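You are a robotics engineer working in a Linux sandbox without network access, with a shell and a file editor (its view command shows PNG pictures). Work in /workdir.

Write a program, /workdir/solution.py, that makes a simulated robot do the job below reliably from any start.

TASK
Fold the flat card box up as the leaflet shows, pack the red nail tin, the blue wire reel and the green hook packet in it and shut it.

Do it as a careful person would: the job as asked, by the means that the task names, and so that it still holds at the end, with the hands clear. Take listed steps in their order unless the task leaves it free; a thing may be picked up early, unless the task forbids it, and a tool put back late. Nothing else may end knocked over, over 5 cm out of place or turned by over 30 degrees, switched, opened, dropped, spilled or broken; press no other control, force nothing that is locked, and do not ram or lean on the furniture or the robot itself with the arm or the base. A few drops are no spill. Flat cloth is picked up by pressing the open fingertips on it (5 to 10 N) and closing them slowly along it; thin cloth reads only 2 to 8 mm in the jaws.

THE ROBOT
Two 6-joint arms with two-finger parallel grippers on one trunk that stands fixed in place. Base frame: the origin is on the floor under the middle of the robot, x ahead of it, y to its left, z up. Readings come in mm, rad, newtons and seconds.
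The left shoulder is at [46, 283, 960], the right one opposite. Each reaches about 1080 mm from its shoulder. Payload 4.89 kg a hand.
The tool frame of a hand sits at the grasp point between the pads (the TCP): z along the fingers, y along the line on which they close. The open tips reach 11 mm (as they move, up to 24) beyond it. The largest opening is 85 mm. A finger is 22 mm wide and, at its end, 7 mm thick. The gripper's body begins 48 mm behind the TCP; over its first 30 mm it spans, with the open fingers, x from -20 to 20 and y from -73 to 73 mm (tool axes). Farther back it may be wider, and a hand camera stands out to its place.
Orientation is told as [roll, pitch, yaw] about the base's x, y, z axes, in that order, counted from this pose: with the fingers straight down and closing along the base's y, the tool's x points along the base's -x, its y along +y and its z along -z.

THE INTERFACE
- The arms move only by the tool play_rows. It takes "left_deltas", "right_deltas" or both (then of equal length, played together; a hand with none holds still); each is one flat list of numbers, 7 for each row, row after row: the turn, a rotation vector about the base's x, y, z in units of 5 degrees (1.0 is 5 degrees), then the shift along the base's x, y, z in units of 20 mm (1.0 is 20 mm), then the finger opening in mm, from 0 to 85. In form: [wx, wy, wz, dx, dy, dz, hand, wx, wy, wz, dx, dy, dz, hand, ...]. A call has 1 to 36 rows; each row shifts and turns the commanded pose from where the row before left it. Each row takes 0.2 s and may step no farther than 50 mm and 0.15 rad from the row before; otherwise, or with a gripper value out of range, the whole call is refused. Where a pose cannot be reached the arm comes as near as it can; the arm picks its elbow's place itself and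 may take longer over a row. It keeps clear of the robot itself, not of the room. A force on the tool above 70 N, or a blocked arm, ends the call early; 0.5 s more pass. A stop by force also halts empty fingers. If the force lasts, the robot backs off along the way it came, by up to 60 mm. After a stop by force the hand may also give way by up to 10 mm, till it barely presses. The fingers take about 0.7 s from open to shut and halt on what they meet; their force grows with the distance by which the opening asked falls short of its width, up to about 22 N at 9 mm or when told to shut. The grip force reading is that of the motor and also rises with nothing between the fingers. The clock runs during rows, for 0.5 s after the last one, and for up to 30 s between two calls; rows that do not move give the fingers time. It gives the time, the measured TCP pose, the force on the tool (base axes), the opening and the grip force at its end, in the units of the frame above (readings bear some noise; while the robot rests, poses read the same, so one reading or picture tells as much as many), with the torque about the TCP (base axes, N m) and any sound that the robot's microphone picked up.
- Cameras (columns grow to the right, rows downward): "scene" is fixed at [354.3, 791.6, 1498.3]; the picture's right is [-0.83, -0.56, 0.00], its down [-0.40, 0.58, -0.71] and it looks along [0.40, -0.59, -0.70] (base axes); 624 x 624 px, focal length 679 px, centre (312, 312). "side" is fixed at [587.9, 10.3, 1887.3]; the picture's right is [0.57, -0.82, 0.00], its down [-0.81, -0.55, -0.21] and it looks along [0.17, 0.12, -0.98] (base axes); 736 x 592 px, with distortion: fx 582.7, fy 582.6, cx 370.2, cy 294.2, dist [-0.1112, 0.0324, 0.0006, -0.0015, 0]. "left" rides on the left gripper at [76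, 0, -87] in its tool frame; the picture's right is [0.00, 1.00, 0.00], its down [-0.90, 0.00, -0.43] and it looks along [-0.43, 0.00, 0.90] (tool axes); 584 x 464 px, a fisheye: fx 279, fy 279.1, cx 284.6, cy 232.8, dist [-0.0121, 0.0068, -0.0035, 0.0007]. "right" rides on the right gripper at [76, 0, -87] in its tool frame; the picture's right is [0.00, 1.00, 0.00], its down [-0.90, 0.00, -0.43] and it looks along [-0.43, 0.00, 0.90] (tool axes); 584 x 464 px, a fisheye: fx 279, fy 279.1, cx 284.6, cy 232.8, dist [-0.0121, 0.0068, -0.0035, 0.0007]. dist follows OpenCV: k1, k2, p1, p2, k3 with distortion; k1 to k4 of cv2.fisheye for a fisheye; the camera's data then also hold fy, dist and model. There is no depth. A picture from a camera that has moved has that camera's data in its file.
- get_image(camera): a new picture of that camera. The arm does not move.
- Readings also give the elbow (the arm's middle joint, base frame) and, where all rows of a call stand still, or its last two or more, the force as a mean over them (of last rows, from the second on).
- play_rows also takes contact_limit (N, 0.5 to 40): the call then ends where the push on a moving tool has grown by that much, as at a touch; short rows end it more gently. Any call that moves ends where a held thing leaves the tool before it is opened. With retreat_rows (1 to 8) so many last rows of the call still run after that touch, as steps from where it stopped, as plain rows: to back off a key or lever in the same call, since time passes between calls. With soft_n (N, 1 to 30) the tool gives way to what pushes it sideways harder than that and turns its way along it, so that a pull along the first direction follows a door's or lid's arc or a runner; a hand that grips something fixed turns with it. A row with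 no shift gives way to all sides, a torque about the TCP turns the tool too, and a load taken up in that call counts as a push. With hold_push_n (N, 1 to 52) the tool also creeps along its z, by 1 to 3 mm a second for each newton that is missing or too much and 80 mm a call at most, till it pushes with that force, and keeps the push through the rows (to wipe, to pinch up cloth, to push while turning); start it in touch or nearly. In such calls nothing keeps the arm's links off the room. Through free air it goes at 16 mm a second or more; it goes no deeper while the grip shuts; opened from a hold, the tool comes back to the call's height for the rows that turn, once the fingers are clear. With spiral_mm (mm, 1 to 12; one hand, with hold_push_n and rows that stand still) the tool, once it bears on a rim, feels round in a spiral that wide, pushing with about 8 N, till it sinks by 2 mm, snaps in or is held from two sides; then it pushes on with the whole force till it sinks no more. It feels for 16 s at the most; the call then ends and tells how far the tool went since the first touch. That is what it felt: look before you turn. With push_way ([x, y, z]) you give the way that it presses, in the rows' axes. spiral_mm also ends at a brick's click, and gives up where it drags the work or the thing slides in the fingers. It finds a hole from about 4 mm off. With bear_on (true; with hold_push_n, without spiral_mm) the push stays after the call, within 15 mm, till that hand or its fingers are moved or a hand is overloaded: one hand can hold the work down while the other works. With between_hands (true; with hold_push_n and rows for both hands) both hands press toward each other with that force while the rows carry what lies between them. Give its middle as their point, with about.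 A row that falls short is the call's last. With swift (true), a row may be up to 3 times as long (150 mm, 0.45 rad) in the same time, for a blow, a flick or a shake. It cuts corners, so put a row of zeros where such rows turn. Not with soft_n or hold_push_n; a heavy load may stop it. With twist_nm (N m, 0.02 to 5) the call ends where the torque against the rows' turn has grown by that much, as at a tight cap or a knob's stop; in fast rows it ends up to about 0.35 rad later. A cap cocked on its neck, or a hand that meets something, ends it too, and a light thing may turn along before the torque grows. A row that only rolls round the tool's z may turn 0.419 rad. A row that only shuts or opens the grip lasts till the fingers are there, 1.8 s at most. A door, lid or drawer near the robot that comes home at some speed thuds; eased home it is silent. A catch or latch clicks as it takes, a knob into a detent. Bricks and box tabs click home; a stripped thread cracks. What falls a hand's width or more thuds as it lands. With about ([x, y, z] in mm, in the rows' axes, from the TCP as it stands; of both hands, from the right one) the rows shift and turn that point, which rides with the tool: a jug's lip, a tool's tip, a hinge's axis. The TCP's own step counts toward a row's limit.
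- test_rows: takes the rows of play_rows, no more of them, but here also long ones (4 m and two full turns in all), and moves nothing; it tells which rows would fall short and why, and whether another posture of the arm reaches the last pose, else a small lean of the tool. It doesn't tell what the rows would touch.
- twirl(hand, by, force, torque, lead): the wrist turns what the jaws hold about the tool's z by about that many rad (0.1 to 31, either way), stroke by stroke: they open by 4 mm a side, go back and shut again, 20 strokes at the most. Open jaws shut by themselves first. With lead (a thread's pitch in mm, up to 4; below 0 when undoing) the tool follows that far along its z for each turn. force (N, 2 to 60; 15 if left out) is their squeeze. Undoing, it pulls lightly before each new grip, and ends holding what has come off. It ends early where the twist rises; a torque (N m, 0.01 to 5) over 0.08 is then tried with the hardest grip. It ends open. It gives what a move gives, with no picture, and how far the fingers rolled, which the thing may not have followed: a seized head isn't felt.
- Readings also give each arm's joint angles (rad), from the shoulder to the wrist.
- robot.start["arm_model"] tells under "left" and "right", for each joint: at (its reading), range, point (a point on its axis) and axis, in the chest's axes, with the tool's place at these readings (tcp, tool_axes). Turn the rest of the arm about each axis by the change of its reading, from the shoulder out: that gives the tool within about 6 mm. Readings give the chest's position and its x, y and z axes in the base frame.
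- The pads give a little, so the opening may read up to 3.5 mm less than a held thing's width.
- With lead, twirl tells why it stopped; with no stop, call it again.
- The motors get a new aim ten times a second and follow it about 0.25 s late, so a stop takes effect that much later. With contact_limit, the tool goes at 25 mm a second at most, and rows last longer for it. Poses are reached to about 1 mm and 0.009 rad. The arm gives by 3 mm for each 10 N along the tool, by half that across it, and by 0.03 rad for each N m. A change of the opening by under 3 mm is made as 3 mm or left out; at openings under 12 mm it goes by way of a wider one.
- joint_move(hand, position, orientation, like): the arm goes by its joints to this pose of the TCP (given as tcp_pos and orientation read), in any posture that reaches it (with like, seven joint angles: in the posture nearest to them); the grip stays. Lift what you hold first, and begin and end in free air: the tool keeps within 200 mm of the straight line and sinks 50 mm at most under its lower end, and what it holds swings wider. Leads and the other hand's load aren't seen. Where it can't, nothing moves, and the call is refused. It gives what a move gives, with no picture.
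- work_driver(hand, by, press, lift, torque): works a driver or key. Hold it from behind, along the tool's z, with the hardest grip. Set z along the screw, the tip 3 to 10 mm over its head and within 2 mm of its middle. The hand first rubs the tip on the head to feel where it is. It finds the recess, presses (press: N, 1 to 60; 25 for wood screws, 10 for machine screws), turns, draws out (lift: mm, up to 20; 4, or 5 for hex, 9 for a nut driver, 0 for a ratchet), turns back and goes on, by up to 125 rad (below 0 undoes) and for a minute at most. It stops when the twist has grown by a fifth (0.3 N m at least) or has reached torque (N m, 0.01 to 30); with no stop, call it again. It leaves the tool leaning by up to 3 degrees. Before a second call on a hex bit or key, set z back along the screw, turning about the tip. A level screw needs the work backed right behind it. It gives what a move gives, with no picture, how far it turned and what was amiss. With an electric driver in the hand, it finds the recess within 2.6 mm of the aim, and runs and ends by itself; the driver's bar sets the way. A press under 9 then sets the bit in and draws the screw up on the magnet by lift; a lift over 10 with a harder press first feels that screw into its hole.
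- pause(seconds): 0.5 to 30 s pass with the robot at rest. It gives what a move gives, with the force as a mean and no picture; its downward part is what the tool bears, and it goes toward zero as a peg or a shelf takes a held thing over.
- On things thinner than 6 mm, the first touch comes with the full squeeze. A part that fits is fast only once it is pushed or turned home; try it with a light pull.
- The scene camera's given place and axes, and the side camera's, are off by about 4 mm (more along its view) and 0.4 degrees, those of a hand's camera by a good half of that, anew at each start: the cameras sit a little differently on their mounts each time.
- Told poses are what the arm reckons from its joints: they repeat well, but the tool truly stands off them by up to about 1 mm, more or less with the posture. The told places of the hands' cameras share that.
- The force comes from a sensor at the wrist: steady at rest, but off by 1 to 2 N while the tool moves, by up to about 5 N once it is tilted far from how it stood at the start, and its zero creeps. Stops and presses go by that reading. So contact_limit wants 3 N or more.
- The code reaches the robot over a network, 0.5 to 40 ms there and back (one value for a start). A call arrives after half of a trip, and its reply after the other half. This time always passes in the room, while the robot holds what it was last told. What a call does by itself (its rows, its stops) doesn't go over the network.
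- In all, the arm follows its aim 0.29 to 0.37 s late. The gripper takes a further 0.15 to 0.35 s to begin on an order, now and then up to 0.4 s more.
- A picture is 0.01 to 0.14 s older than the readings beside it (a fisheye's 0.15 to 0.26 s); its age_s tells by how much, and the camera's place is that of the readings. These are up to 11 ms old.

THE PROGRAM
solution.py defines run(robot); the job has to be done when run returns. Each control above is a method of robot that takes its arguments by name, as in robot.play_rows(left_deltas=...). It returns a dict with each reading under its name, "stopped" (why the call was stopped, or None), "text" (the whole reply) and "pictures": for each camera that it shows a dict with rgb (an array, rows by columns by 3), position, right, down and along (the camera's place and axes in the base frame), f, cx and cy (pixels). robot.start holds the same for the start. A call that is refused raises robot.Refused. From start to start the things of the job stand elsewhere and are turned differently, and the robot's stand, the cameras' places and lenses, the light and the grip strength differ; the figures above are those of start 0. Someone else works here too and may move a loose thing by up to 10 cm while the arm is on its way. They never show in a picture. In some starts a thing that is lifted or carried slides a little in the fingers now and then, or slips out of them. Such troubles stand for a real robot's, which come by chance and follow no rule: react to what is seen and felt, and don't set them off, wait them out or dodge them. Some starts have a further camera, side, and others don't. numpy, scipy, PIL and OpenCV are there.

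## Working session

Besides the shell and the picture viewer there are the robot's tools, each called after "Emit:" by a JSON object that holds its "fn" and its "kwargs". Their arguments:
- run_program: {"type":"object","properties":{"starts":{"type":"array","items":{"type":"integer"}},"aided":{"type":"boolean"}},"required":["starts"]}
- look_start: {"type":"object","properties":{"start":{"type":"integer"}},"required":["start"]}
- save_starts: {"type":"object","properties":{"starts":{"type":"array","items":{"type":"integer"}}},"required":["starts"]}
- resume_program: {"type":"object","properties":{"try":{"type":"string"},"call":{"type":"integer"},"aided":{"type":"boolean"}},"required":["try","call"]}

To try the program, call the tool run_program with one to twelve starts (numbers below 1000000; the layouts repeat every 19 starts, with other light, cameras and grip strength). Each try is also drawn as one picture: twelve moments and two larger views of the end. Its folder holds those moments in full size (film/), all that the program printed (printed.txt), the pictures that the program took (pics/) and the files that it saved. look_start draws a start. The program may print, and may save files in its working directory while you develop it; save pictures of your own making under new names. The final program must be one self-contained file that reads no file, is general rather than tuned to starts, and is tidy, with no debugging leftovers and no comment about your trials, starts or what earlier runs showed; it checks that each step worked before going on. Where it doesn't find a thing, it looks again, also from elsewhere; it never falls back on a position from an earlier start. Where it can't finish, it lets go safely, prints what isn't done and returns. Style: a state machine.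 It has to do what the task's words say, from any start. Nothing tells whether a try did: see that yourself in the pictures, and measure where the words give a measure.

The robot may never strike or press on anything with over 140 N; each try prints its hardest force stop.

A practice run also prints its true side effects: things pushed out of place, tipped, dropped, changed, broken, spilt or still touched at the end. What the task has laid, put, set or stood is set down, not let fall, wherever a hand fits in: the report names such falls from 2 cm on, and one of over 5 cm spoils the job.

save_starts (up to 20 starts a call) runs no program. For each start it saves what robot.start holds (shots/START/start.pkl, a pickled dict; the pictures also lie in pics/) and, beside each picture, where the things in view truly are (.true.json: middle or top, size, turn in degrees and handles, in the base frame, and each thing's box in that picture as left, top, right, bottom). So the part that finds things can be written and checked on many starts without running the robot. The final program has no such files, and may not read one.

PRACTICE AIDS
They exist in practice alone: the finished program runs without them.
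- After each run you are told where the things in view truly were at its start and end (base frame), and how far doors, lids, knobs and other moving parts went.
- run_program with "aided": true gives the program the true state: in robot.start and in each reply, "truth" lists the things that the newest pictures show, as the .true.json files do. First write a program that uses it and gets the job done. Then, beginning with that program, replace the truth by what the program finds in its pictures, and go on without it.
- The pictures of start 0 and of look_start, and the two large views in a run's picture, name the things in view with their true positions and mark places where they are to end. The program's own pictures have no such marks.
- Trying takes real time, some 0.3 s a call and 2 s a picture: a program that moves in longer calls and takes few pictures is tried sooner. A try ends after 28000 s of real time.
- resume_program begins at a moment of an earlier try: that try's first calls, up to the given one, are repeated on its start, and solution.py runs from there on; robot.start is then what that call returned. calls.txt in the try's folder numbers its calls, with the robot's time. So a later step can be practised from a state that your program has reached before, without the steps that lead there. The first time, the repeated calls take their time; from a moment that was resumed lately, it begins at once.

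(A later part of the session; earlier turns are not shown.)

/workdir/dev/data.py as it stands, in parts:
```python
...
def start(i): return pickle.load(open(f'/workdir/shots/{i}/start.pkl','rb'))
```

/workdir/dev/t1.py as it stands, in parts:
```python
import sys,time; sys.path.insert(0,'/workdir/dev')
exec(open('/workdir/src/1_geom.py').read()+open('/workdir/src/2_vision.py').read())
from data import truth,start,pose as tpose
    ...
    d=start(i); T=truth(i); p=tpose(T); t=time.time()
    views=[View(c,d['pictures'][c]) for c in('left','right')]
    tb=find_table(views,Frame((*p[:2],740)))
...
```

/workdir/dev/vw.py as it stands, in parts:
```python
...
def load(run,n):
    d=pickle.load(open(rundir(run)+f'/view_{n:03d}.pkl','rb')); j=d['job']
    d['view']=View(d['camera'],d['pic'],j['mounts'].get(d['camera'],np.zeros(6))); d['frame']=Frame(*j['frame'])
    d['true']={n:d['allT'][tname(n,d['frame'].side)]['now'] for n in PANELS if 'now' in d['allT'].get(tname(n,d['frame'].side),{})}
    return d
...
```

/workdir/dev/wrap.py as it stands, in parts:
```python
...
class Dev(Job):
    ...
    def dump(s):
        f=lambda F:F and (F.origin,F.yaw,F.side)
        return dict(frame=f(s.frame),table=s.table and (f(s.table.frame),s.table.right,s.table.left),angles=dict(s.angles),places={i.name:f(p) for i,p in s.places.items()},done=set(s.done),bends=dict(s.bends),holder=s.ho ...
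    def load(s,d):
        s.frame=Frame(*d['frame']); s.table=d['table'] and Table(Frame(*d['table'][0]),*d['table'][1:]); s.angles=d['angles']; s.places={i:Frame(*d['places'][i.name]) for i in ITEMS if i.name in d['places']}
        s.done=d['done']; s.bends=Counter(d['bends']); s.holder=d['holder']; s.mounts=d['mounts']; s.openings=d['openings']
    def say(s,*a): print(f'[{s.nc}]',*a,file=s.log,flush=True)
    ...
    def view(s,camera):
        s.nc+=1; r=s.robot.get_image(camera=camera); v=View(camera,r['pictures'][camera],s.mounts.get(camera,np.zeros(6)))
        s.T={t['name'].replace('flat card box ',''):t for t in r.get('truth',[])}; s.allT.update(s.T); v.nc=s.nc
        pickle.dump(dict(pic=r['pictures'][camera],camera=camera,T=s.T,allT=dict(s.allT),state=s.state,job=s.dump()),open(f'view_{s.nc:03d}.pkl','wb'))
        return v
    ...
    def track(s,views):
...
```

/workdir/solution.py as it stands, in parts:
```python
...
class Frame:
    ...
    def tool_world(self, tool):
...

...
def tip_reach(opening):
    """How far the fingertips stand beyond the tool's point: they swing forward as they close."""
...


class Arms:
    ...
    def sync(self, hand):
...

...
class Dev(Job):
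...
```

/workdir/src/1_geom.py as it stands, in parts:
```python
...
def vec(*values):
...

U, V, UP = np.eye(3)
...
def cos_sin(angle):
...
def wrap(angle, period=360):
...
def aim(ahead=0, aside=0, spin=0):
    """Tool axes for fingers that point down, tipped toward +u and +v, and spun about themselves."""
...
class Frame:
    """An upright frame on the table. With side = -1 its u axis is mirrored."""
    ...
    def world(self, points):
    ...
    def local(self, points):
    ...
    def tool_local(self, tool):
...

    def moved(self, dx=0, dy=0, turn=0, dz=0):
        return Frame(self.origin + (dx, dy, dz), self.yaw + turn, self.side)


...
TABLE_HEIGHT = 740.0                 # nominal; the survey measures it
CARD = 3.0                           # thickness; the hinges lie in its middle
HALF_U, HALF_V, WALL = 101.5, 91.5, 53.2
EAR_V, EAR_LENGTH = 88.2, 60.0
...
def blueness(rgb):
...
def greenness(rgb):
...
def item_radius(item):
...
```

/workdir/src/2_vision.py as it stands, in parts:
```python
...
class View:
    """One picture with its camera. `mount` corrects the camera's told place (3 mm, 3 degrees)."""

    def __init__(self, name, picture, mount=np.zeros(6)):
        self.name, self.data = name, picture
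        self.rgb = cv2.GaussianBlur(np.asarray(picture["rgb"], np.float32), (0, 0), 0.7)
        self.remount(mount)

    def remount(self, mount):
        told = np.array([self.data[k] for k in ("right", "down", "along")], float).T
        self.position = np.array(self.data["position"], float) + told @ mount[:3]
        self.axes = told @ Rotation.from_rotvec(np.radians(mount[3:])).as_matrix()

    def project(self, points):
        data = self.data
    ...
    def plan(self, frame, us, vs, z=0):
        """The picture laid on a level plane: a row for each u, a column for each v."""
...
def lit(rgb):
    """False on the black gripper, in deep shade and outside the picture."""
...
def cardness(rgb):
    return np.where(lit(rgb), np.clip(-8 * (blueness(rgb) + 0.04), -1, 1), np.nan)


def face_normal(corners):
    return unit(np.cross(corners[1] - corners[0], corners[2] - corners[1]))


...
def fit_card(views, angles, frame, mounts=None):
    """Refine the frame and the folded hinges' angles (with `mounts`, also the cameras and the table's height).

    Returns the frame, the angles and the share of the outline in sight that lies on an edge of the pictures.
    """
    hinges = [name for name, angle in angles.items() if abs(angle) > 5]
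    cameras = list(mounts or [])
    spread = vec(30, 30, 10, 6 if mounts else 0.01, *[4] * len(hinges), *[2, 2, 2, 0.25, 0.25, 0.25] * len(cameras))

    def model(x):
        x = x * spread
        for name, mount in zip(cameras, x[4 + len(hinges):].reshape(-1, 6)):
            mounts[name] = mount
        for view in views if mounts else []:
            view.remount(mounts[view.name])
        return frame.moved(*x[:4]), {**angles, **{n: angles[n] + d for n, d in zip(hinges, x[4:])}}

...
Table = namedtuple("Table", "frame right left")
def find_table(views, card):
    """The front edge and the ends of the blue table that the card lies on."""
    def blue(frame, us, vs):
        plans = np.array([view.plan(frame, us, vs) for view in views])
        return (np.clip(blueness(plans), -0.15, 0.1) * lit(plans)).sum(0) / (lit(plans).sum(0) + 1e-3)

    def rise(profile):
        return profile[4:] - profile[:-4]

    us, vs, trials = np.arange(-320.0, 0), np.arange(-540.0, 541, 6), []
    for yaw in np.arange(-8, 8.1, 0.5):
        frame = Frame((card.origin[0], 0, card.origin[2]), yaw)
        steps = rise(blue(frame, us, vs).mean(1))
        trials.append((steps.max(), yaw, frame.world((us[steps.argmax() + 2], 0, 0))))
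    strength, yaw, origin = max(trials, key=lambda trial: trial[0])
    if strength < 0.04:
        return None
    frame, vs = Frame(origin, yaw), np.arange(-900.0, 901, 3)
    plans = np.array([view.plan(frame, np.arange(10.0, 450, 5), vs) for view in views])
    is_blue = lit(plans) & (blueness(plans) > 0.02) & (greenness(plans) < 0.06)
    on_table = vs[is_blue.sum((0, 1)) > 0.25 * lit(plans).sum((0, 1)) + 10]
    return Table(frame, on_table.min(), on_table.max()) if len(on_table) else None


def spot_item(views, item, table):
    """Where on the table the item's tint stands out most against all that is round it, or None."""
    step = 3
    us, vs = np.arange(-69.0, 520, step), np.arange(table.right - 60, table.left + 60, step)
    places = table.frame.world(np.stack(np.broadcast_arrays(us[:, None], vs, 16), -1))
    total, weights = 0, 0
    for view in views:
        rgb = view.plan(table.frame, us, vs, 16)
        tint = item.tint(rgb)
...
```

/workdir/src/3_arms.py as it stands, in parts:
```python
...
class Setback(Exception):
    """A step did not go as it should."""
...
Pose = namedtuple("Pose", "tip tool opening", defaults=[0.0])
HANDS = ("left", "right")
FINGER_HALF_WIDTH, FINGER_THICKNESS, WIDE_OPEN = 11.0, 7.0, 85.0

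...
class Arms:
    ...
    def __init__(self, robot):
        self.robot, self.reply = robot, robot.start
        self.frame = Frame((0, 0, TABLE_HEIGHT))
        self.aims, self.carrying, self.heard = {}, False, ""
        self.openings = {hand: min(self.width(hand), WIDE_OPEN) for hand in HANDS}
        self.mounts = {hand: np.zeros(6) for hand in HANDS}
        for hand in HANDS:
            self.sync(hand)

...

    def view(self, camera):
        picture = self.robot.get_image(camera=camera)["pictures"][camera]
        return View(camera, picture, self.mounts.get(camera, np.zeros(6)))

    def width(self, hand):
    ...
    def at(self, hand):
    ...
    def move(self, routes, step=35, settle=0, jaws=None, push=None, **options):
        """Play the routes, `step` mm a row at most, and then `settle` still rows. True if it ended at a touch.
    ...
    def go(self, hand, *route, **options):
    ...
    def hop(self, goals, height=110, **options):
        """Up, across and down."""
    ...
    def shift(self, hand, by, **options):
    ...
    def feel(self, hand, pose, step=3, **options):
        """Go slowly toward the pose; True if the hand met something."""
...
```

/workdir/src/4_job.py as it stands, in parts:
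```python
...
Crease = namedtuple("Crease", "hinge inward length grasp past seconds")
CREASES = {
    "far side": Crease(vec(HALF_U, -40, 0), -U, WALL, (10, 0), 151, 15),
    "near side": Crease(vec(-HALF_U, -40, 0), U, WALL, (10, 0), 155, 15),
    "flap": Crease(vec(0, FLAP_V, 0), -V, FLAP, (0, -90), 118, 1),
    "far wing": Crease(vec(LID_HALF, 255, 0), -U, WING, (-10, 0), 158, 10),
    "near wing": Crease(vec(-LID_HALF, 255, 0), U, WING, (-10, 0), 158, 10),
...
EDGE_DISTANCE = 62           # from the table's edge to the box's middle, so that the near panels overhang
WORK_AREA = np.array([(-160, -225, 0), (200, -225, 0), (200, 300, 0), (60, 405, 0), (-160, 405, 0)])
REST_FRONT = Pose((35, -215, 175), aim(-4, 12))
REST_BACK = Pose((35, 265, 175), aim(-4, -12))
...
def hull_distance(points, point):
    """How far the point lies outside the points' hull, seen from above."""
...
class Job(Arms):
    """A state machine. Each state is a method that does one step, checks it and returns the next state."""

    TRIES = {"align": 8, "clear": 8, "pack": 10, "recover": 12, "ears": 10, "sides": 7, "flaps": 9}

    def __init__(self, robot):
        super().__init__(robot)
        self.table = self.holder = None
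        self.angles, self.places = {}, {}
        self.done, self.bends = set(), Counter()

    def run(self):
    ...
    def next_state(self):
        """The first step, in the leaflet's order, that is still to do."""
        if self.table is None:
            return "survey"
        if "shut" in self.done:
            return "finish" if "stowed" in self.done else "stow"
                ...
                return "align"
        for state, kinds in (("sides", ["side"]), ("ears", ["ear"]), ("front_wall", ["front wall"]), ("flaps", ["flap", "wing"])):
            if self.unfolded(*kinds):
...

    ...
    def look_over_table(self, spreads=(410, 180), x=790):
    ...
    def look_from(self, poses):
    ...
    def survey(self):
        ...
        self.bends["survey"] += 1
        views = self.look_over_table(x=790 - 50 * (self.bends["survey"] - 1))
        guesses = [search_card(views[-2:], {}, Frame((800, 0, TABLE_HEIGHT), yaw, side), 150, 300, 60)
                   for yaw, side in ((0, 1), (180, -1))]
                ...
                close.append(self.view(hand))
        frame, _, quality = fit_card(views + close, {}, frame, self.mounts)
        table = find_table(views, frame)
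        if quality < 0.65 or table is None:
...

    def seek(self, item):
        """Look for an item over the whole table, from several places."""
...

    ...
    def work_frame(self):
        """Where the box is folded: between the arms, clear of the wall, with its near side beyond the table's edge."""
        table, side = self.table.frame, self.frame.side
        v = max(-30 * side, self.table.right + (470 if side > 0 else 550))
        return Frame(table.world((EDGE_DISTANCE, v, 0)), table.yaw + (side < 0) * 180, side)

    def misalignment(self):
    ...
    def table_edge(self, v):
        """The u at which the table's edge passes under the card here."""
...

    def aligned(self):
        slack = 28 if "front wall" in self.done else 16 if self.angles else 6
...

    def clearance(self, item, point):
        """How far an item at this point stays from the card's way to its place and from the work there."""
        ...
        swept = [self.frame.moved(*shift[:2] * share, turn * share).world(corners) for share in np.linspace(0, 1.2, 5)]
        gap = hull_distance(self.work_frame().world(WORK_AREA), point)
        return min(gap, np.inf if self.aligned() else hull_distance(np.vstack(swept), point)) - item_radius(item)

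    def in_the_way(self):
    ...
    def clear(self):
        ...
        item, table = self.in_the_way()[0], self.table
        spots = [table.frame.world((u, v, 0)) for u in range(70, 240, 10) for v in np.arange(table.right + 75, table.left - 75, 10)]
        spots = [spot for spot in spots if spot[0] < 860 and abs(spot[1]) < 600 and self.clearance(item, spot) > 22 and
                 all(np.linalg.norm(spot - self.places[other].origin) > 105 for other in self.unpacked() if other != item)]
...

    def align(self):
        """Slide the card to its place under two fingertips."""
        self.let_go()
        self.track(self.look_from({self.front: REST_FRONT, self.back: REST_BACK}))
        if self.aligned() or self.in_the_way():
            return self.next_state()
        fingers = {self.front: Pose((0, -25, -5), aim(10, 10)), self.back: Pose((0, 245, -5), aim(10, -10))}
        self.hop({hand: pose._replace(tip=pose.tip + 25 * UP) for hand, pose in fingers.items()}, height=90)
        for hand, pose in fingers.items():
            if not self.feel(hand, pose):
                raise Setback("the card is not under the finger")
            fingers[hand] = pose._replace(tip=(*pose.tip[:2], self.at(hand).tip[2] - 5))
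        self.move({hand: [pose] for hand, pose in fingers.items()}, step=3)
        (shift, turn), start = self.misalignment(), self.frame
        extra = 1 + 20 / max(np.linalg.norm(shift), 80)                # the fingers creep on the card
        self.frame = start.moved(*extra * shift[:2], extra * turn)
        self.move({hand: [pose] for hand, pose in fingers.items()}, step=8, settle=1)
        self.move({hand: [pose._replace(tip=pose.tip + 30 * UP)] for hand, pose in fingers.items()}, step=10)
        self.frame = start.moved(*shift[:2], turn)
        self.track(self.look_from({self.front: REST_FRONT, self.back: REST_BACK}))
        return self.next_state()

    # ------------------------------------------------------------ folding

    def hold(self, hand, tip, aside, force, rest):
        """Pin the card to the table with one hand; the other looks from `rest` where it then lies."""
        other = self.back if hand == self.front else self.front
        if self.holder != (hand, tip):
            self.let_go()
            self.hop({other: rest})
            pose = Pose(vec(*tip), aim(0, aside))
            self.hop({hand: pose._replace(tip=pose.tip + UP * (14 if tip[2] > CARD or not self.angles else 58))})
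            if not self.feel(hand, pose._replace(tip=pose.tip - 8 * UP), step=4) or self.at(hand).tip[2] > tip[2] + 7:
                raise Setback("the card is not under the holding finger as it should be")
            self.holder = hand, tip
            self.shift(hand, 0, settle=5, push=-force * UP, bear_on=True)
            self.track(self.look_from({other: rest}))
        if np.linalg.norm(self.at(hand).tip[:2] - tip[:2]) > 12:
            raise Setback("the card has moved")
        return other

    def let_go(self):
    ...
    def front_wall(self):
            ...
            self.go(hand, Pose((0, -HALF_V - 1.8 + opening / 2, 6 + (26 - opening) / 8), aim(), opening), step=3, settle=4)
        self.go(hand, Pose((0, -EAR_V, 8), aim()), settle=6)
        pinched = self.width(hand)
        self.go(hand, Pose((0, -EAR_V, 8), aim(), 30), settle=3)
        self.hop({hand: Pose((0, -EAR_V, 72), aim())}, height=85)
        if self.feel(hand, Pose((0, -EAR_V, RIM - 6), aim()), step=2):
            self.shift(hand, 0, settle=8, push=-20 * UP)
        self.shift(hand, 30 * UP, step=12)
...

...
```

View /tmp/a.png

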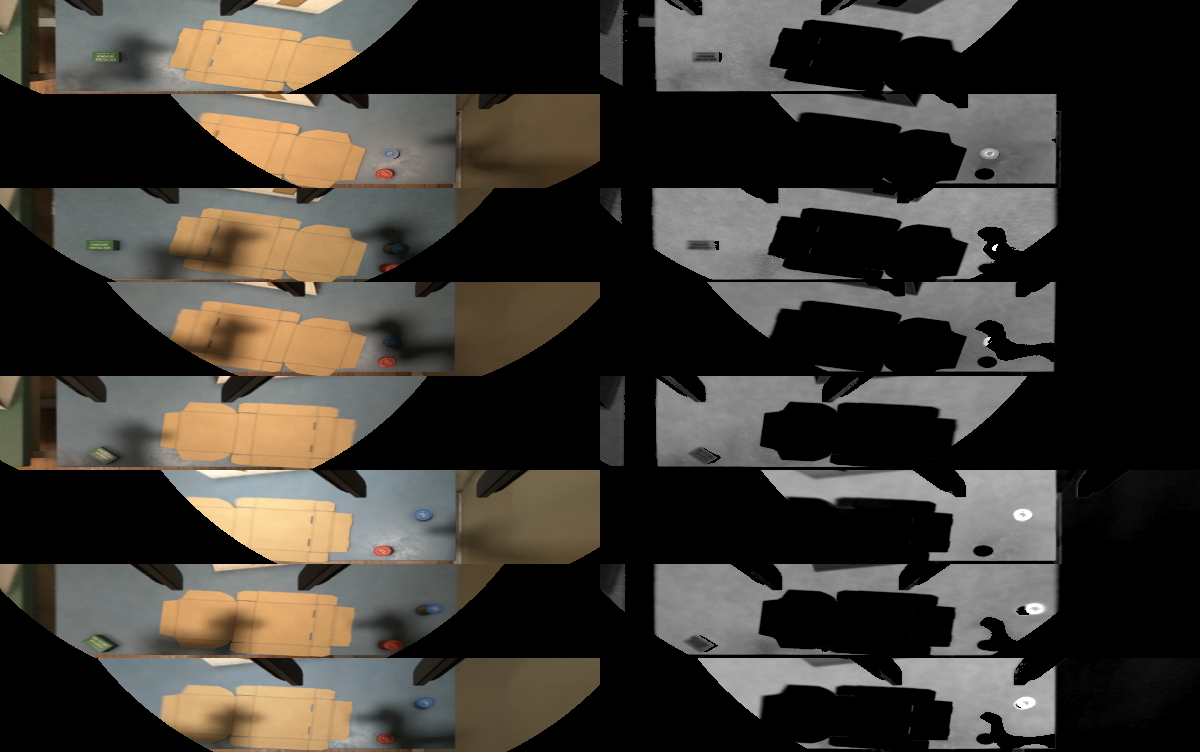

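```bash
cd /workdir/dev; python3 - <<'EOF'
from vw import *
from data import truth,start,pose as tpose
for i in range(19):
    d=start(i); o=[]
    for c in('left','right'):
        v=View(c,d['pictures'][c]); p=v.plan(Frame((0,0,740)),np.arange(670.,950,5),np.arange(-420.,520,5)); p=p[lit(p)]; b=blueness(p)
        t=np.median(p[(b>np.percentile(b,75))],0); k=np.median(p[b<np.percentile(b,15)],0)
        o.append(f'{c} T {t.round()} b {blueness(t):.2f} g {greenness(t):.2f} card {k.round()} b {blueness(k):.2f}')
    print(i,*o)
EOF
```

```text
0 left T [106. 112. 113.] b 0.03 g 0.01 card [213. 160. 104.] b -0.33 right T [141. 156. 163.] b 0.07 g 0.01 card [243. 202. 144.] b -0.25
1 left T [121. 135. 141.] b 0.07 g 0.01 card [236. 187. 128.] b -0.29 right T [132. 142. 142.] b 0.04 g 0.02 card [237. 184. 123.] b -0.30
2 left T [105. 121. 131.] b 0.11 g 0.01 card [193. 157. 114.] b -0.24 right T [150. 166. 180.] b 0.09 g 0.00 card [249. 205. 151.] b -0.24
3 left T [114. 127. 131.] b 0.06 g 0.01 card [220. 173. 117.] b -0.29 right T [139. 148. 148.] b 0.03 g 0.02 card [241. 187. 125.] b -0.30
4 left T [ 83.  96. 105.] b 0.11 g 0.01 card [151. 121.  83.] b -0.27 right T [ 93. 103. 111.] b 0.08 g 0.00 card [176. 139.  95.] b -0.28
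5 left T [129. 145. 151.] b 0.08 g 0.02 card [237. 196. 137.] b -0.26 right T [184. 193. 195.] b 0.03 g 0.01 card [254. 241. 166.] b -0.20
6 left T [113. 126. 133.] b 0.08 g 0.01 card [207. 166. 115.] b -0.27 right T [173. 200. 216.] b 0.11 g 0.01 card [253. 233. 173.] b -0.18
7 left T [ 95. 111. 121.] b 0.11 g 0.01 card [186. 154. 107.] b -0.26 right T [115. 124. 129.] b 0.05 g 0.01 card [199. 153. 103.] b -0.30
8 left T [143. 156. 159.] b 0.05 g 0.02 card [254. 202. 136.] b -0.29 right T [126. 137. 142.] b 0.06 g 0.01 card [231. 182. 124.] b -0.29
9 left T [116. 126. 136.] b 0.07 g -0.00 card [229. 175. 122.] b -0.29 right T [122. 130. 134.] b 0.04 g 0.01 card [225. 180. 124.] b -0.28
10 left T [103. 120. 131.] b 0.11 g 0.01 card [199. 164. 115.] b -0.25 right T [114. 120. 124.] b 0.04 g 0.00 card [210. 159. 107.] b -0.31
11 left T [119. 131. 137.] b 0.07 g 0.01 card [223. 175. 120.] b -0.29 right T [140. 159. 168.] b 0.09 g 0.01 card [233. 193. 137.] b -0.25
12 left T [131. 144. 151.] b 0.07 g 0.01 card [249. 195. 135.] b -0.29 right T [135. 146. 149.] b 0.05 g 0.01 card [221. 176. 120.] b -0.28
13 left T [172. 187. 200.] b 0.07 g 0.00 card [252. 227. 171.] b -0.18 right T [136. 143. 149.] b 0.04 g 0.00 card [233. 192. 138.] b -0.25
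14 left T [ 94. 106. 117.] b 0.10 g 0.00 card [191. 152. 107.] b -0.27 right T [132. 147. 158.] b 0.08 g 0.00 card [238. 195. 142.] b -0.24
15 left T [117. 132. 142.] b 0.09 g 0.01 card [221. 177. 123.] b -0.27 right T [126. 137. 145.] b 0.07 g 0.01 card [225. 176. 123.] b -0.28
16 left T [110. 120. 120.] b 0.04 g 0.02 card [211. 162. 104.] b -0.32 right T [116. 120. 118.] b 0.01 g 0.01 card [229. 169. 107.] b -0.35
17 left T [134. 142. 148.] b 0.05 g 0.00 card [247. 192. 134.] b -0.28 right T [115. 124. 130.] b 0.06 g 0.01 card [219. 174. 122.] b -0.27
18 left T [ 91. 104. 109.] b 0.09 g 0.02 card [176. 142.  94.] b -0.29 right T [105. 113. 114.] b 0.04 g 0.01 card [189. 145.  97.] b -0.31
```

```bash
cd /workdir; python3 - <<'EOF'
p='src/2_vision.py'; s=open(p).read()
s=s.replace('''    """One picture with its camera. `mount` corrects the camera's told place (3 mm, 3 degrees)."""

    def __init__(self, name, picture, mount=np.zeros(6)):
        self.name, self.data = name, picture
        self.rgb = cv2.GaussianBlur(np.asarray(picture["rgb"], np.float32), (0, 0), 0.7)
''','''    """One picture with its camera. `mount` corrects the camera's told place and turn, `gains` its colour cast."""

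    def __init__(self, name, picture, mount, gains):
        self.name, self.data = name, picture
        self.rgb = cv2.GaussianBlur(np.float32(picture["rgb"] * gains), (0, 0), 0.7)
''')
s=s.replace("np.clip(-8 * (blueness(rgb) + 0.04), -1, 1)","np.clip(-8 * (blueness(rgb) + 0.07), -1, 1)")
s=s.replace('''def face_normal(''','''def colour_gains(views):
    """Gains that give the table, the bluest large thing before the robot, its own colour in these pictures."""
    rgb = np.array([view.plan(Frame((0, 0, TABLE_HEIGHT)), np.arange(670.0, 950, 5), np.arange(-420.0, 520, 5))
                    for view in views])
    rgb = rgb[lit(rgb)]
    table = np.median(rgb[blueness(rgb) > np.percentile(blueness(rgb), 75)], axis=0)
    return vec(*TABLE_TINT) * table[1] / table


def face_normal(''',1)
old=s[s.index("    frame, vs = Frame(origin, yaw), np.arange(-900.0"):s.index("def spot_item")]
new='''    frame, vs = Frame(origin, yaw), np.arange(-900.0, 901, 3)
    plans = np.array([view.plan(frame, np.arange(10.0, 450, 5), vs) for view in views])
    is_blue = lit(plans) & (blueness(plans) > -0.03) & (greenness(plans) < 0.06)
    on_table = vs[is_blue.sum((0, 1)) > 0.3 * lit(plans).sum((0, 1)) + 10]
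    if not len(on_table):
        return None
    right, left = np.percentile(on_table, (0.5, 99.5))
    return Table(frame, right, left)


'''
s=s.replace(old,new)
open(p,'w').write(s)
p='src/1_geom.py'; s=open(p).read()
s=s.replace('''CARD = 3.0 ''','''TABLE_TINT = (0.92, 1.0, 1.06)
CARD = 3.0 ''')
open(p,'w').write(s)
p='src/3_arms.py'; s=open(p).read()
s=s.replace('''        self.mounts = {hand: np.zeros(6) for hand in HANDS}
''','''        self.mounts = {hand: np.zeros(6) for hand in HANDS}
        self.gains = {hand: np.ones(3) for hand in HANDS}
''')
s=s.replace('''    def view(self, camera):
        picture = self.robot.get_image(camera=camera)["pictures"][camera]
        return View(camera, picture, self.mounts.get(camera, np.zeros(6)))
''','''    def view(self, hand):
        return View(hand, self.robot.get_image(camera=hand)["pictures"][hand], self.mounts[hand], self.gains[hand])
''')
open(p,'w').write(s)
p='dev/wrap.py'; s=open(p).read()
s=s.replace("s.mounts.get(camera,np.zeros(6)))","s.mounts.get(camera,np.zeros(6)),s.gains.get(camera,np.ones(3)))")
s=s.replace("mounts=dict(s.mounts),","mounts=dict(s.mounts),gains=dict(s.gains),").replace("s.mounts=d['mounts'];","s.mounts=d['mounts']; s.gains=d.get('gains',s.gains);")
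open(p,'w').write(s)
p='dev/vw.py'; s=open(p).read()
s=s.replace("np.zeros(6))); d['frame']","np.zeros(6)),j.get('gains',{}).get(d['camera'],np.ones(3))); d['frame']")
open(p,'w').write(s)
p='dev/t1.py'; s=open(p).read()
s=s.replace("views=[View(c,d['pictures'][c]) for c in('left','right')]","views=[View(c,d['pictures'][c],np.zeros(6),np.ones(3)) for c in('left','right')]; views=[View(v.name,v.data,np.zeros(6),colour_gains([v])) for v in views]")
open(p,'w').write(s)

p='src/4_job.py'; s=open(p).read()
s=s.replace('''        views = self.look_over_table(x=790 - 50 * (self.bends["survey"] - 1))
''','''        self.gains = {hand: np.ones(3) for hand in HANDS}
        views = self.look_over_table(x=790 - 50 * (self.bends["survey"] - 1))
        self.gains = {hand: colour_gains([view for view in views if view.name == hand]) for hand in HANDS}
        views = [View(view.name, view.data, self.mounts[view.name], self.gains[view.name]) for view in views]
''')
s=s.replace('''        frame, _, quality = fit_card(views + close, {}, frame, self.mounts)
        table = find_table''','''        frame = Frame((*frame.origin[:2], self.table_height(frame)), frame.yaw, frame.side)
        frame, _, quality = fit_card(views + close, {}, frame, self.mounts)
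        table = find_table''')
s=s.replace('''    def seek(self, item):''','''    def table_height(self, card):
        """Touch the flat card with the right hand."""
        spots = card.world([(-50, v, 0) for v in (-50, 50, 200)])
        touch = Pose(self.frame.local(min(spots, key=lambda spot: abs(spot[1] + 50))), self.frame.tool_local(aim()))
        self.hop({"right": touch._replace(tip=touch.tip + 22 * UP)})
        if not self.feel("right", touch._replace(tip=touch.tip - 15 * UP), step=2):
            raise Setback("the table was not felt")
        height = self.frame.world(self.at("right").tip)[2] - CARD + PAD_GIVE
        self.shift("right", 30 * UP, step=15)
        return height

    def seek(self, item):''')
old=s[s.index('    def align(self):'):s.index('    # ------------------------------------------------------------ folding')]
new='''    def align(self):
        """Bring the card to its place: roughly by dragging it, then exactly by pushing its edges."""
        self.let_go()
        self.track(self.look_from({self.front: REST_FRONT, self.back: REST_BACK}))
        if self.aligned() or self.in_the_way():
            return self.next_state()
        surplus = min(-self.table_edge(v) - EDGE_DISTANCE for v in (SIDE_V, WING_V))
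        if surplus > 40 or abs(self.misalignment()[0][1]) > self.slack()[1]:
            self.drag(short_by=np.clip(surplus, 0, 10))
        else:
            self.push_edges()
        return "align"

    def slide(self, fingers, frame):
        """Take the fingertips along to the same places in another frame, and lift them off."""
        self.frame = frame
        self.move({hand: [pose] for hand, pose in fingers.items()}, step=6, settle=1)
        self.move({hand: [pose._replace(tip=pose.tip + 30 * UP)] for hand, pose in fingers.items()}, step=10)

    def drag(self, short_by):
        """Slide the card under two fingertips. They creep on it, so it follows only most of the way."""
        fingers = {self.front: Pose(vec(0, -25, -5), aim(10, 10)), self.back: Pose(vec(0, 245, -5), aim(10, -10))}
        self.hop({hand: pose._replace(tip=pose.tip + 25 * UP) for hand, pose in fingers.items()}, height=90)
        for hand, pose in fingers.items():
            if not self.feel(hand, pose):
                raise Setback("the card is not under the finger")
            fingers[hand] = pose._replace(tip=vec(*pose.tip[:2], self.at(hand).tip[2] - 5))
        self.move({hand: [pose] for hand, pose in fingers.items()}, step=3)
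        (shift, turn), start = self.misalignment(), self.frame
        self.slide(fingers, start.moved(shift[0] + short_by, 1.2 * shift[1], turn))
        self.frame = start.moved(0.7 * (shift[0] + short_by), shift[1], 0.5 * turn)

    def push_edges(self):
        """One fingertip pushes a side and the other a wing, each from where the card stands out."""
        fingers, outside = {}, {}
        for hand, kind, v, aside in ((self.front, "side", SIDE_V, 10), (self.back, "wing", WING_V, -10)):
            name = f"{'far' if self.table_edge(v) + EDGE_DISTANCE < 3 else 'near'} {kind}"
            crease, angle = CREASES[name], self.angles.get(name, 0)
            tool = aim(15 if name.startswith("far") and angle < 20 else 0, aside)
            edge = crease.hinge - crease.inward * max(crease.length * cos_sin(angle)[0], CARD / 2)
            fingers[hand] = Pose(edge - crease.inward * (FINGER_HALF_WIDTH + 0.7) - 4 * UP, tool)
            outside[hand] = -6 * crease.inward
        self.hop({hand: pose._replace(tip=pose.tip + outside[hand] + 24 * UP) for hand, pose in fingers.items()}, height=90)
        for hand, pose in fingers.items():
            if self.feel(hand, pose._replace(tip=pose.tip + outside[hand]), step=2):
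                if self.at(hand).tip[2] > 2 + FINGER_HALF_WIDTH * abs(pose.tool[2, 0]):
                    raise Setback("there is no bare table beside the card's edge")
                fingers[hand] = pose._replace(tip=vec(*pose.tip[:2], self.at(hand).tip[2] + 0.7))
        self.slide(fingers, self.work_frame())

'''
s=s.replace(old,new)
old=s[s.index('    def aligned(self):'):s.index('    def clearance(')]
new='''    def slack(self):
        """How far the card may lie off its place, across and along."""
        return (28, 45) if "front wall" in self.done else (16, 35) if self.angles else (6, 24)

    def aligned(self):
        across, along = self.slack()
        return (all(abs(self.table_edge(v) + EDGE_DISTANCE) < across for v in (-225, WING_V))
                and abs(self.misalignment()[0][1]) < along)

'''
s=s.replace(old,new)
s=s.replace('''        gap = hull_distance(self.work_frame().world(WORK_AREA), point)
        return min(gap, np.inf if self.aligned() else hull_distance(np.vstack(swept), point)) - item_radius(item)
''','''        areas = [self.frame.world(WORK_AREA)] if self.aligned() else [self.work_frame().world(WORK_AREA), np.vstack(swept)]
        return min(hull_distance(area, point) for area in areas) - item_radius(item)
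''')
s=s.replace("np.arange(table.right + 75, table.left - 75, 10)","np.arange(table.right + 55, table.left - 55, 10)").replace("self.clearance(item, spot) > 22","self.clearance(item, spot) > 36")
s=s.replace('''CREASES = {''','''SIDE_V, WING_V = -40, 255
CREASES = {''').replace("vec(HALF_U, -40, 0)","vec(HALF_U, SIDE_V, 0)").replace("vec(-HALF_U, -40, 0)","vec(-HALF_U, SIDE_V, 0)").replace("LID_HALF, 255, 0)","LID_HALF, WING_V, 0)")
s=s.replace('TRIES = {"align": 8,','TRIES = {"align": 16,')
old=s[s.index('        self.go(hand, Pose((0, -EAR_V, 8), aim()), settle=6)'):s.index('        self.go(hand, Pose((0, -EAR_V, 8), aim(), 30), settle=3)')]
new='''        self.go(hand, Pose((0, -EAR_V, 8), aim()), settle=6)
        for _ in range(4):
            if self.width(hand) > 11:           # the tabs rub on the base: rock the pinch and draw it forward
                self.go(hand, *[Pose((0, -EAR_V - 4, 9), aim(0, lean)) for lean in (0, 4, 8, 8, 4, 0)], settle=2)
        pinched = self.width(hand)
'''
s=s.replace(old,new)
open(p,'w').write(s)
p='src/3_arms.py'; s=open(p).read()
s=s.replace("FINGER_HALF_WIDTH, FINGER_THICKNESS, WIDE_OPEN = 11.0, 7.0, 85.0","FINGER_HALF_WIDTH, FINGER_THICKNESS, WIDE_OPEN, PAD_GIVE = 11.0, 7.0, 85.0, 0.5")
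open(p,'w').write(s)
p='src/2_vision.py'; s=open(p).read()
s=s.replace("(with `mounts`, also the cameras and the table's height)","(with `mounts`, also how the cameras sit)")
s=s.replace("spread = vec(30, 30, 10, 6 if mounts else 0.01, *[4]","spread = vec(30, 30, 10, *[4]").replace("x[4 + len(hinges):]","x[3 + len(hinges):]").replace("frame.moved(*x[:4])","frame.moved(*x[:3])").replace("zip(hinges, x[4:])","zip(hinges, x[3:])")
open(p,'w').write(s)
p='src/1_geom.py'; s=open(p).read()
s=s.replace('''    def moved(self, dx=0, dy=0, turn=0, dz=0):
        return Frame(self.origin + (dx, dy, dz),''','''    def moved(self, dx=0, dy=0, turn=0):
        return Frame(self.origin + (dx, dy, 0),''')
open(p,'w').write(s)
EOF
cd dev; python3 t1.py | cut -c 1-200 | sed 's/np.float64//g; s/array//g'; cd ..; ./D "HALT=True; TRUE_ANGLES=True; RESUME=('032_start0',138)"
```

```text
0 652.0 0.0 ((-458.4), (728.4000000000001)) [([-1.2,  2.6]), ([  2.9, -12.5]), ([-7.1, -5.1])] 0.8
1 606.0 0.5 ((-560.37), (626.37)) [([ 4.6, -0.9]), ([2.2, 0.7]), ([-9.9,  4.5])] 0.8
2 605.0 -0.5 ((-514.995), (676.9950000000001)) [([1.8, 0.8]), ([ 3. , -1.2]), ([-6.8, -2.9])] 0.9
3 606.0 0.0 ((-626.295), (572.295)) [([ 2.9, -0.4]), ([5.5, 1. ]), None] 0.9
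4 605.0 0.0 ((-511.65), (667.6500000000001)) [([-0.7, -2.4]), ([-0.3, -1.6]), ([-10.9,  -6.3])] 0.8
5 653.0 0.5 ((-608.115), (578.115)) [([0.6, 2.7]), ([ 4. , -1.8]), ([-13.1,  -4.3])] 0.8
6 647.0 -0.5 ((-512.445), (674.4449999999999)) [([-4.1, -5.8]), ([ 2.1, -5.2]), ([-9.2, -3.3])] 0.8
7 654.0 0.5 ((-557.415), (620.415)) [([7. , 2.3]), ([2.9, 1.6]), ([-7.8, -7.5])] 0.8
8 602.0 0.5 ((-560.07), (626.0699999999999)) [([ 3.1, -1. ]), ([-3.3, -1.5]), ([-11.9,   9.5])] 0.8
9 603.0 -0.5 ((-509.385), (677.385)) [([-4.5,  3.9]), ([-0.6, -2.4]), ([-9.2, -0.6])] 0.8
10 603.0 0.0 ((-556.77), (619.77)) [([-2.3,  1.5]), ([-2.6,  0.1]), None] 0.8
11 652.0 -0.5 ((-509.28), (677.28)) [([1.7, 3.5]), ([10.3, -0.2]), ([-10.4,   1.7])] 1.0
12 650.0 0.0 ((-661.92), (529.92)) [([-1.1, -1.1]), ([-1.5, -1.8]), None] 1.1
13 601.0 0.0 ((-514.92), (676.92)) [([-0.6, -1.3]), ([4.7, 0.3]), ([-7.7, -6.8])] 0.8
14 648.0 -0.5 ((-515.34), (671.34)) [([-5.9, -4.7]), ([-4.1, -5.4]), ([-10.5, -10.9])] 0.8
15 604.0 0.0 ((-656.445), (524.4449999999999)) [([-2.5,  5. ]), ([7.5, 5.3]), ([ -2.3, -12.8])] 0.8
16 605.0 0.5 ((-457.95), (730.9499999999999)) [([12.3, -0.5]), ([ 4.1, -0.7]), ([ 3.6, -4.9])] 0.9
17 600.0 0.0 ((-512.205), (680.2049999999999)) [([-0.5,  0.9]), ([-1.2, -0.9]), ([-9.4, 19.6])] 0.8
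18 605.0 0.0 ((-512.34), (677.34)) [([-2.5, -0.4]), ([2.2, 0.1]), ([-11.9,  -1.6])] 0.8
```

```bash
cd /workdir; sed -i 's/(470 if side > 0 else 550)/(480 if side > 0 else 570)/' src/4_job.py; ./D "HALT=True; TRUE_ANGLES=True; RESUME=('032_start0',138); STOP=('flaps',)"
```

```text
(no output)
```

Emit:
{"fn": "resume_program", "kwargs": {"try": "032_start0", "call": 138, "aided": true}}

```text
start 0: the program ran to its end; ended at 420 s after 29 calls; force stops 0; side effects: none; picture: runs/033_start0/film.png
truly, at the start (base frame, mm): flat card box middle [811.0, 52.0, 741.0], turned -5.0 degrees; red nail tin middle [706.0, -254.0, 751.0], turned 38.0 degrees; flat card box inside top [811.0, 54.0, 743.0], turned -5.0 degrees; blue wire reel middle [879.0, -369.0, 751.0], turned 43.0 degrees; green hook packet middle [712.0, 582.0, 751.0], turned -136.0 degrees; flat card box left back ear middle [693.0, 180.0, 741.0], turned to 0.0 degrees (shut 90.0, open 0.0); flat card box left lid wing middle [713.0, 296.0, 741.0], turned to 0.0 degrees (shut 90.0, open 0.0); flat card box left front ear middle [674.0, -55.0, 741.0], turned to -0.0 degrees (shut 90.0, open 0.0); flat card box left side middle [683.0, 62.0, 741.0], turned to 0.0 degrees (shut 90.0, open 0.0); flat card box back wall middle [821.0, 170.0, 741.0], turned to -0.0 degrees (shut 90.0, open 0.0); flat card box lid middle [830.0, 283.0, 741.0], turned to 0.0 degrees (shut 90.0, open 0.0); flat card box inner wall middle [797.0, -125.0, 741.0], turned to -0.0 degrees (shut 90.0, open 0.0); flat card box wall top middle [799.0, -96.0, 741.0], turned to -0.0 degrees (shut 90.0, open 0.0); flat card box front wall middle [802.0, -66.0, 741.0], turned to -0.0 degrees (shut 90.0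, open 0.0); flat card box lid flap middle [838.0, 391.0, 741.0], turned to 0.0 degrees (shut 90.0, open 0.0)
truly, at the end (base frame, mm): flat card box middle [727.0, 5.0, 741.0], turned -1.0 degrees; red nail tin middle [727.0, -268.0, 751.0], turned 38.0 degrees; flat card box inside top [727.0, 7.0, 743.0], turned -1.0 degrees; blue wire reel middle [879.0, -369.0, 751.0], turned 43.0 degrees; green hook packet middle [712.0, 582.0, 751.0], turned -136.0 degrees; flat card box lid flap middle [731.0, 345.0, 742.0], turned to 0.1 degrees (shut 90.0, open 0.0); flat card box lid middle [729.0, 236.0, 742.0], turned to -0.2 degrees (shut 90.0, open 0.0); flat card box left lid wing middle [612.0, 241.0, 742.0], turned to 0.1 degrees (shut 90.0, open 0.0); flat card box right lid wing middle [847.0, 239.0, 742.0], turned to 0.1 degrees (shut 90.0, open 0.0); flat card box back wall middle [728.0, 123.0, 742.0], turned to 0.2 degrees (shut 90.0, open 0.0); flat card box wall top middle [726.0, -83.0, 795.0], turned to 86.7 degrees (shut 90.0, open 0.0); flat card box left back ear middle [656.0, 94.0, 768.0], turned to 90.6 degrees (shut 90.0, open 0.0); flat card box front wall middle [726.0, -87.0, 768.0], turned to 89.5 degrees (shut 90.0, open 0.0); flat card box right back ear middle [800.0, 92.0, 768.0], turned to 90.8 degrees (shut 90.0, open 0.0); flat card box inner wall middle [726.0, -80.0, 769.0], turned to 92.5 degrees (shut 90.0, open 0.0); flat card box left front ear middle [654.0, -82.0, 768.0], turned to 89.6 degrees (shut 90.0, open 0.0)
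truly, parts that move: flat card box left back ear turns from 90 (shut) to 0 (open) degrees: 0 at the start, -44.6 to 154.9 on the way, 90.6 at the end; flat card box left lid wing turns from 90 (shut) to 0 (open) degrees: 0 at the start, 0 to 0.2 on the way, 0.1 at the end; flat card box left front ear turns from 90 (shut) to 0 (open) degrees: -0 at the start, -44.7 to 155.1 on the way, 89.6 at the end; flat card box left side turns from 90 (shut) to 0 (open) degrees: 0 at the start, 0 to 150.8 on the way, 90.1 at the end; flat card box back wall turns from 90 (shut) to 0 (open) degrees: -0 at the start, -0 to 0.3 on the way, 0.2 at the end; flat card box lid turns from 90 (shut) to 0 (open) degrees: 0 at the start, -0.3 to 0 on the way, -0.2 at the end; flat card box inner wall turns from 90 (shut) to 0 (open) degrees: -0 at the start, -0 to 108.5 on the way, 92.5 at the end; flat card box wall top turns from 90 (shut) to 0 (open) degrees: -0 at the start, -0 to 97.9 on the way, 86.7 at the end
Not done: fold the flap, fold the far wing, fold the near wing, pack the red nail tin, pack the blue wire reel, pack the green hook packet, shut the lid.
```

```bash
cd /workdir; ./S 1; grep front_wall runs/033*/moves.txt | cut -c1-130 | sed -n '11,30p' | sed 's/front_wall//'
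```

```text
== 033_start0 |139 survey [726.5.739.3] -0.4 None table [658.10.739.3] 0.0 ((-465.0), (660.0)) [] |139 front_wall 159:! heard: click, click |163 flaps 167:END t 420.0 track max 1.2 qmin 0.79
[151] t=383.1  right tip [ -0.6 -70.6  40.2] F [ 0.1 -1.8  3.7] w 52.7 
[152] t=386.4  right tip [ -0.5 -74.8  10.3] F [ 1.2 -0.5  5.9] w 37.6 
[153] t=388.3  right tip [ -0.5 -79.6   7.4] F [1.1 2.2 4.4] w 27.9 
[154] t=390.9  right tip [ -0.6 -81.5   7.8] F [1.5 6.6 0.8] w 24.8 
[155] t=393.5  right tip [ -0.5 -85.8   8.6] F [1.9 6.8 0.9] w 16.4 
[156] t=396.0  right tip [ -0.3 -89.    8.7] F [ 2.2 -1.2  3.1] w 9.2 
[157] t=398.1  right tip [ -0.9 -88.7   7.8] F [0.6 0.1 0.6] w 30.4 
[158] t=400.5  right tip [ -1.4 -88.   72.1] F [0.3 0.1 0.5] w 0.0 
[159] t=403.1  right tip [ -1.1 -88.4  57. ] F [ 0.2 -1.2  2.1] w 0.0 : the force on the tool changed by as mu
[160] t=405.7  right tip [ -1.1 -87.2  55.8] F [-3.4 -0.7 17.1] w 0.0 
[161] t=407.0  right tip [ -1.3 -87.9  76.3] F [0.2 0.1 0. ] w 0.0 
[162] t=409.5  right tip [  35.  -216.2  165.8] F [-0.   0.4  0.3] w 0.0 
```

```bash
cd /workdir; cat > dev/x1.py <<'EOF'
def run(robot):
    global RESUME
    RESUME=('032_start0',138); s=Dev(robot); hand='right'; s.openings[hand]=0
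    s.aims[hand]=(s.frame.world((0,-EAR_V,8+tip_reach(0))),s.frame.tool_world(aim()))
    s.sync(hand)
    for p in [(0,-4,8,0),(0,-4,8,0)]+[(0,-4,9,l) for l in (4,8,4,0,4,8,4,0)]:
        s.go(hand,Pose((0,-EAR_V+p[1],p[2]),aim(0,p[3])),settle=2)
EOF
./D "RESUME=None"; cat dev/x1.py >> solution.py
```

```text
(no output)
```

Emit:
{"fn": "resume_program", "kwargs": {"try": "032_start0", "call": 155}}

```text
start 0: the program ran to its end; ended at 411 s after 11 calls; force stops 0; side effects: kit box is still touched; kit box front is still touched; kit box inner is still touched; picture: runs/034_start0/film.png
truly, at the start (base frame, mm): flat card box middle [811.0, 52.0, 741.0], turned -5.0 degrees; red nail tin middle [706.0, -254.0, 751.0], turned 38.0 degrees; flat card box inside top [811.0, 54.0, 743.0], turned -5.0 degrees; blue wire reel middle [879.0, -369.0, 751.0], turned 43.0 degrees; green hook packet middle [712.0, 582.0, 751.0], turned -136.0 degrees; flat card box left back ear middle [693.0, 180.0, 741.0], turned to 0.0 degrees (shut 90.0, open 0.0); flat card box left lid wing middle [713.0, 296.0, 741.0], turned to 0.0 degrees (shut 90.0, open 0.0); flat card box left front ear middle [674.0, -55.0, 741.0], turned to -0.0 degrees (shut 90.0, open 0.0); flat card box left side middle [683.0, 62.0, 741.0], turned to 0.0 degrees (shut 90.0, open 0.0); flat card box back wall middle [821.0, 170.0, 741.0], turned to -0.0 degrees (shut 90.0, open 0.0); flat card box lid middle [830.0, 283.0, 741.0], turned to 0.0 degrees (shut 90.0, open 0.0); flat card box inner wall middle [797.0, -125.0, 741.0], turned to -0.0 degrees (shut 90.0, open 0.0); flat card box wall top middle [799.0, -96.0, 741.0], turned to -0.0 degrees (shut 90.0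, open 0.0); flat card box front wall middle [802.0, -66.0, 741.0], turned to -0.0 degrees (shut 90.0, open 0.0); flat card box lid flap middle [838.0, 391.0, 741.0], turned to 0.0 degrees (shut 90.0, open 0.0)
truly, at the end (base frame, mm): flat card box middle [727.0, 4.0, 741.0], turned -1.0 degrees; red nail tin middle [727.0, -268.0, 751.0], turned 38.0 degrees; flat card box inside top [727.0, 5.0, 743.0], turned -1.0 degrees; blue wire reel middle [879.0, -369.0, 751.0], turned 43.0 degrees; green hook packet middle [712.0, 582.0, 751.0], turned -136.0 degrees; flat card box inner wall middle [726.0, -81.0, 770.0], turned to 104.0 degrees (shut 90.0, open 0.0); flat card box front wall middle [725.0, -88.0, 768.0], turned to 89.8 degrees (shut 90.0, open 0.0); flat card box wall top middle [725.0, -85.0, 795.0], turned to 76.3 degrees (shut 90.0, open 0.0); flat card box back wall middle [729.0, 122.0, 742.0], turned to 0.4 degrees (shut 90.0, open 0.0); flat card box left front ear middle [653.0, -83.0, 768.0], turned to 89.6 degrees (shut 90.0, open 0.0); flat card box right front ear middle [798.0, -86.0, 768.0], turned to 89.6 degrees (shut 90.0, open 0.0); flat card box right back ear middle [801.0, 90.0, 768.0], turned to 90.8 degrees (shut 90.0, open 0.0); flat card box left back ear middle [656.0, 93.0, 768.0], turned to 90.6 degrees (shut 90.0, open 0.0); flat card box right side middle [828.0, 2.0, 768.0], turned to 90.0 degrees (shut 90.0, open 0.0); flat card box left side middle [626.0, 5.0, 768.0], turned to 90.1 degrees (shut 90.0, open 0.0); flat card box lid middle [731.0, 235.0, 742.0], turned to -0.4 degrees (shut 90.0, open 0.0)
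truly, parts that move: flat card box left back ear turns from 90 (shut) to 0 (open) degrees: 0 at the start, 0 to 90.7 on the way, 90.6 at the end; flat card box left lid wing turns from 90 (shut) to 0 (open) degrees: 0 at the start, 0 to 0.1 on the way, 0.1 at the end; flat card box left front ear turns from 90 (shut) to 0 (open) degrees: -0 at the start, -0 to 90.9 on the way, 89.6 at the end; flat card box left side turns from 90 (shut) to 0 (open) degrees: 0 at the start, 0 to 90.1 on the way, 90.1 at the end; flat card box back wall turns from 90 (shut) to 0 (open) degrees: -0 at the start, -0 to 0.4 on the way, 0.4 at the end; flat card box lid turns from 90 (shut) to 0 (open) degrees: 0 at the start, -0.4 to 0 on the way, -0.4 at the end; flat card box inner wall turns from 90 (shut) to 0 (open) degrees: -0 at the start, -0 to 108.9 on the way, 104 at the end; flat card box wall top turns from 90 (shut) to 0 (open) degrees: -0 at the start, -0 to 97.9 on the way, 76.3 at the end
```

```bash
cd /workdir; cat runs/034*/moves.txt | cut -c1-130
```

```text
[140] t=397.5  right tip [ -0.1 -88.7   8.1] F [3.9 9.  1.6] w 9.2 
[141] t=398.8  right tip [ -0.1 -88.7   8.1] F [3.9 8.9 1.5] w 9.2 
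[142] t=400.1  right tip [ -0.  -88.2   7.7] F [ 3.1 14.6 -0.6] w 10.7 
[143] t=402.1  right tip [ -0.2 -87.5   7. ] F [ 3.6 14.9 -1.7] w 14.1 
[144] t=403.4  right tip [ -0.3 -88.6   7.5] F [ 4.6 11.8 -1.5] w 11.1 
[145] t=405.4  right tip [ -0.3 -89.6   8.1] F [ 3.4  6.9 -0.1] w 9.2 
[146] t=406.7  right tip [ -0.4 -89.    7.8] F [ 1.3 10.5 -0.3] w 10.7 
[147] t=408.7  right tip [ -0.5 -88.1   6.7] F [ 4.1 15.1 -2.2] w 14.1 
[148] t=410.0  right tip [ -0.5 -89.1   7.3] F [ 2.1  9.9 -1.4] w 11.5 
[149] t=411.4  right tip [ -0.6 -89.9   7.8] F [ 1.4  5.1 -1. ] w 9.2 
```

```bash
cd /workdir; python3 - <<'EOF'
p='src/4_job.py'; s=open(p).read()
old=s[s.index('        self.go(hand, Pose((0, -EAR_V, 8), aim()), settle=6)'):s.index('        self.go(hand, Pose((0, -EAR_V, 8), aim(), 30), settle=3)')]
new='''        for draw in (1, 4, 7, 10):              # the tabs rub on the base, so the arm may have to help the fingers
            self.go(hand, Pose((0, -EAR_V - draw, 8), aim()), settle=6)
            pinched = self.width(hand)
            if pinched < 10.5:
                break
'''
s=s.replace(old,new)
open(p,'w').write(s)
EOF
./D "HALT=True"
```

```text
(no output)
```

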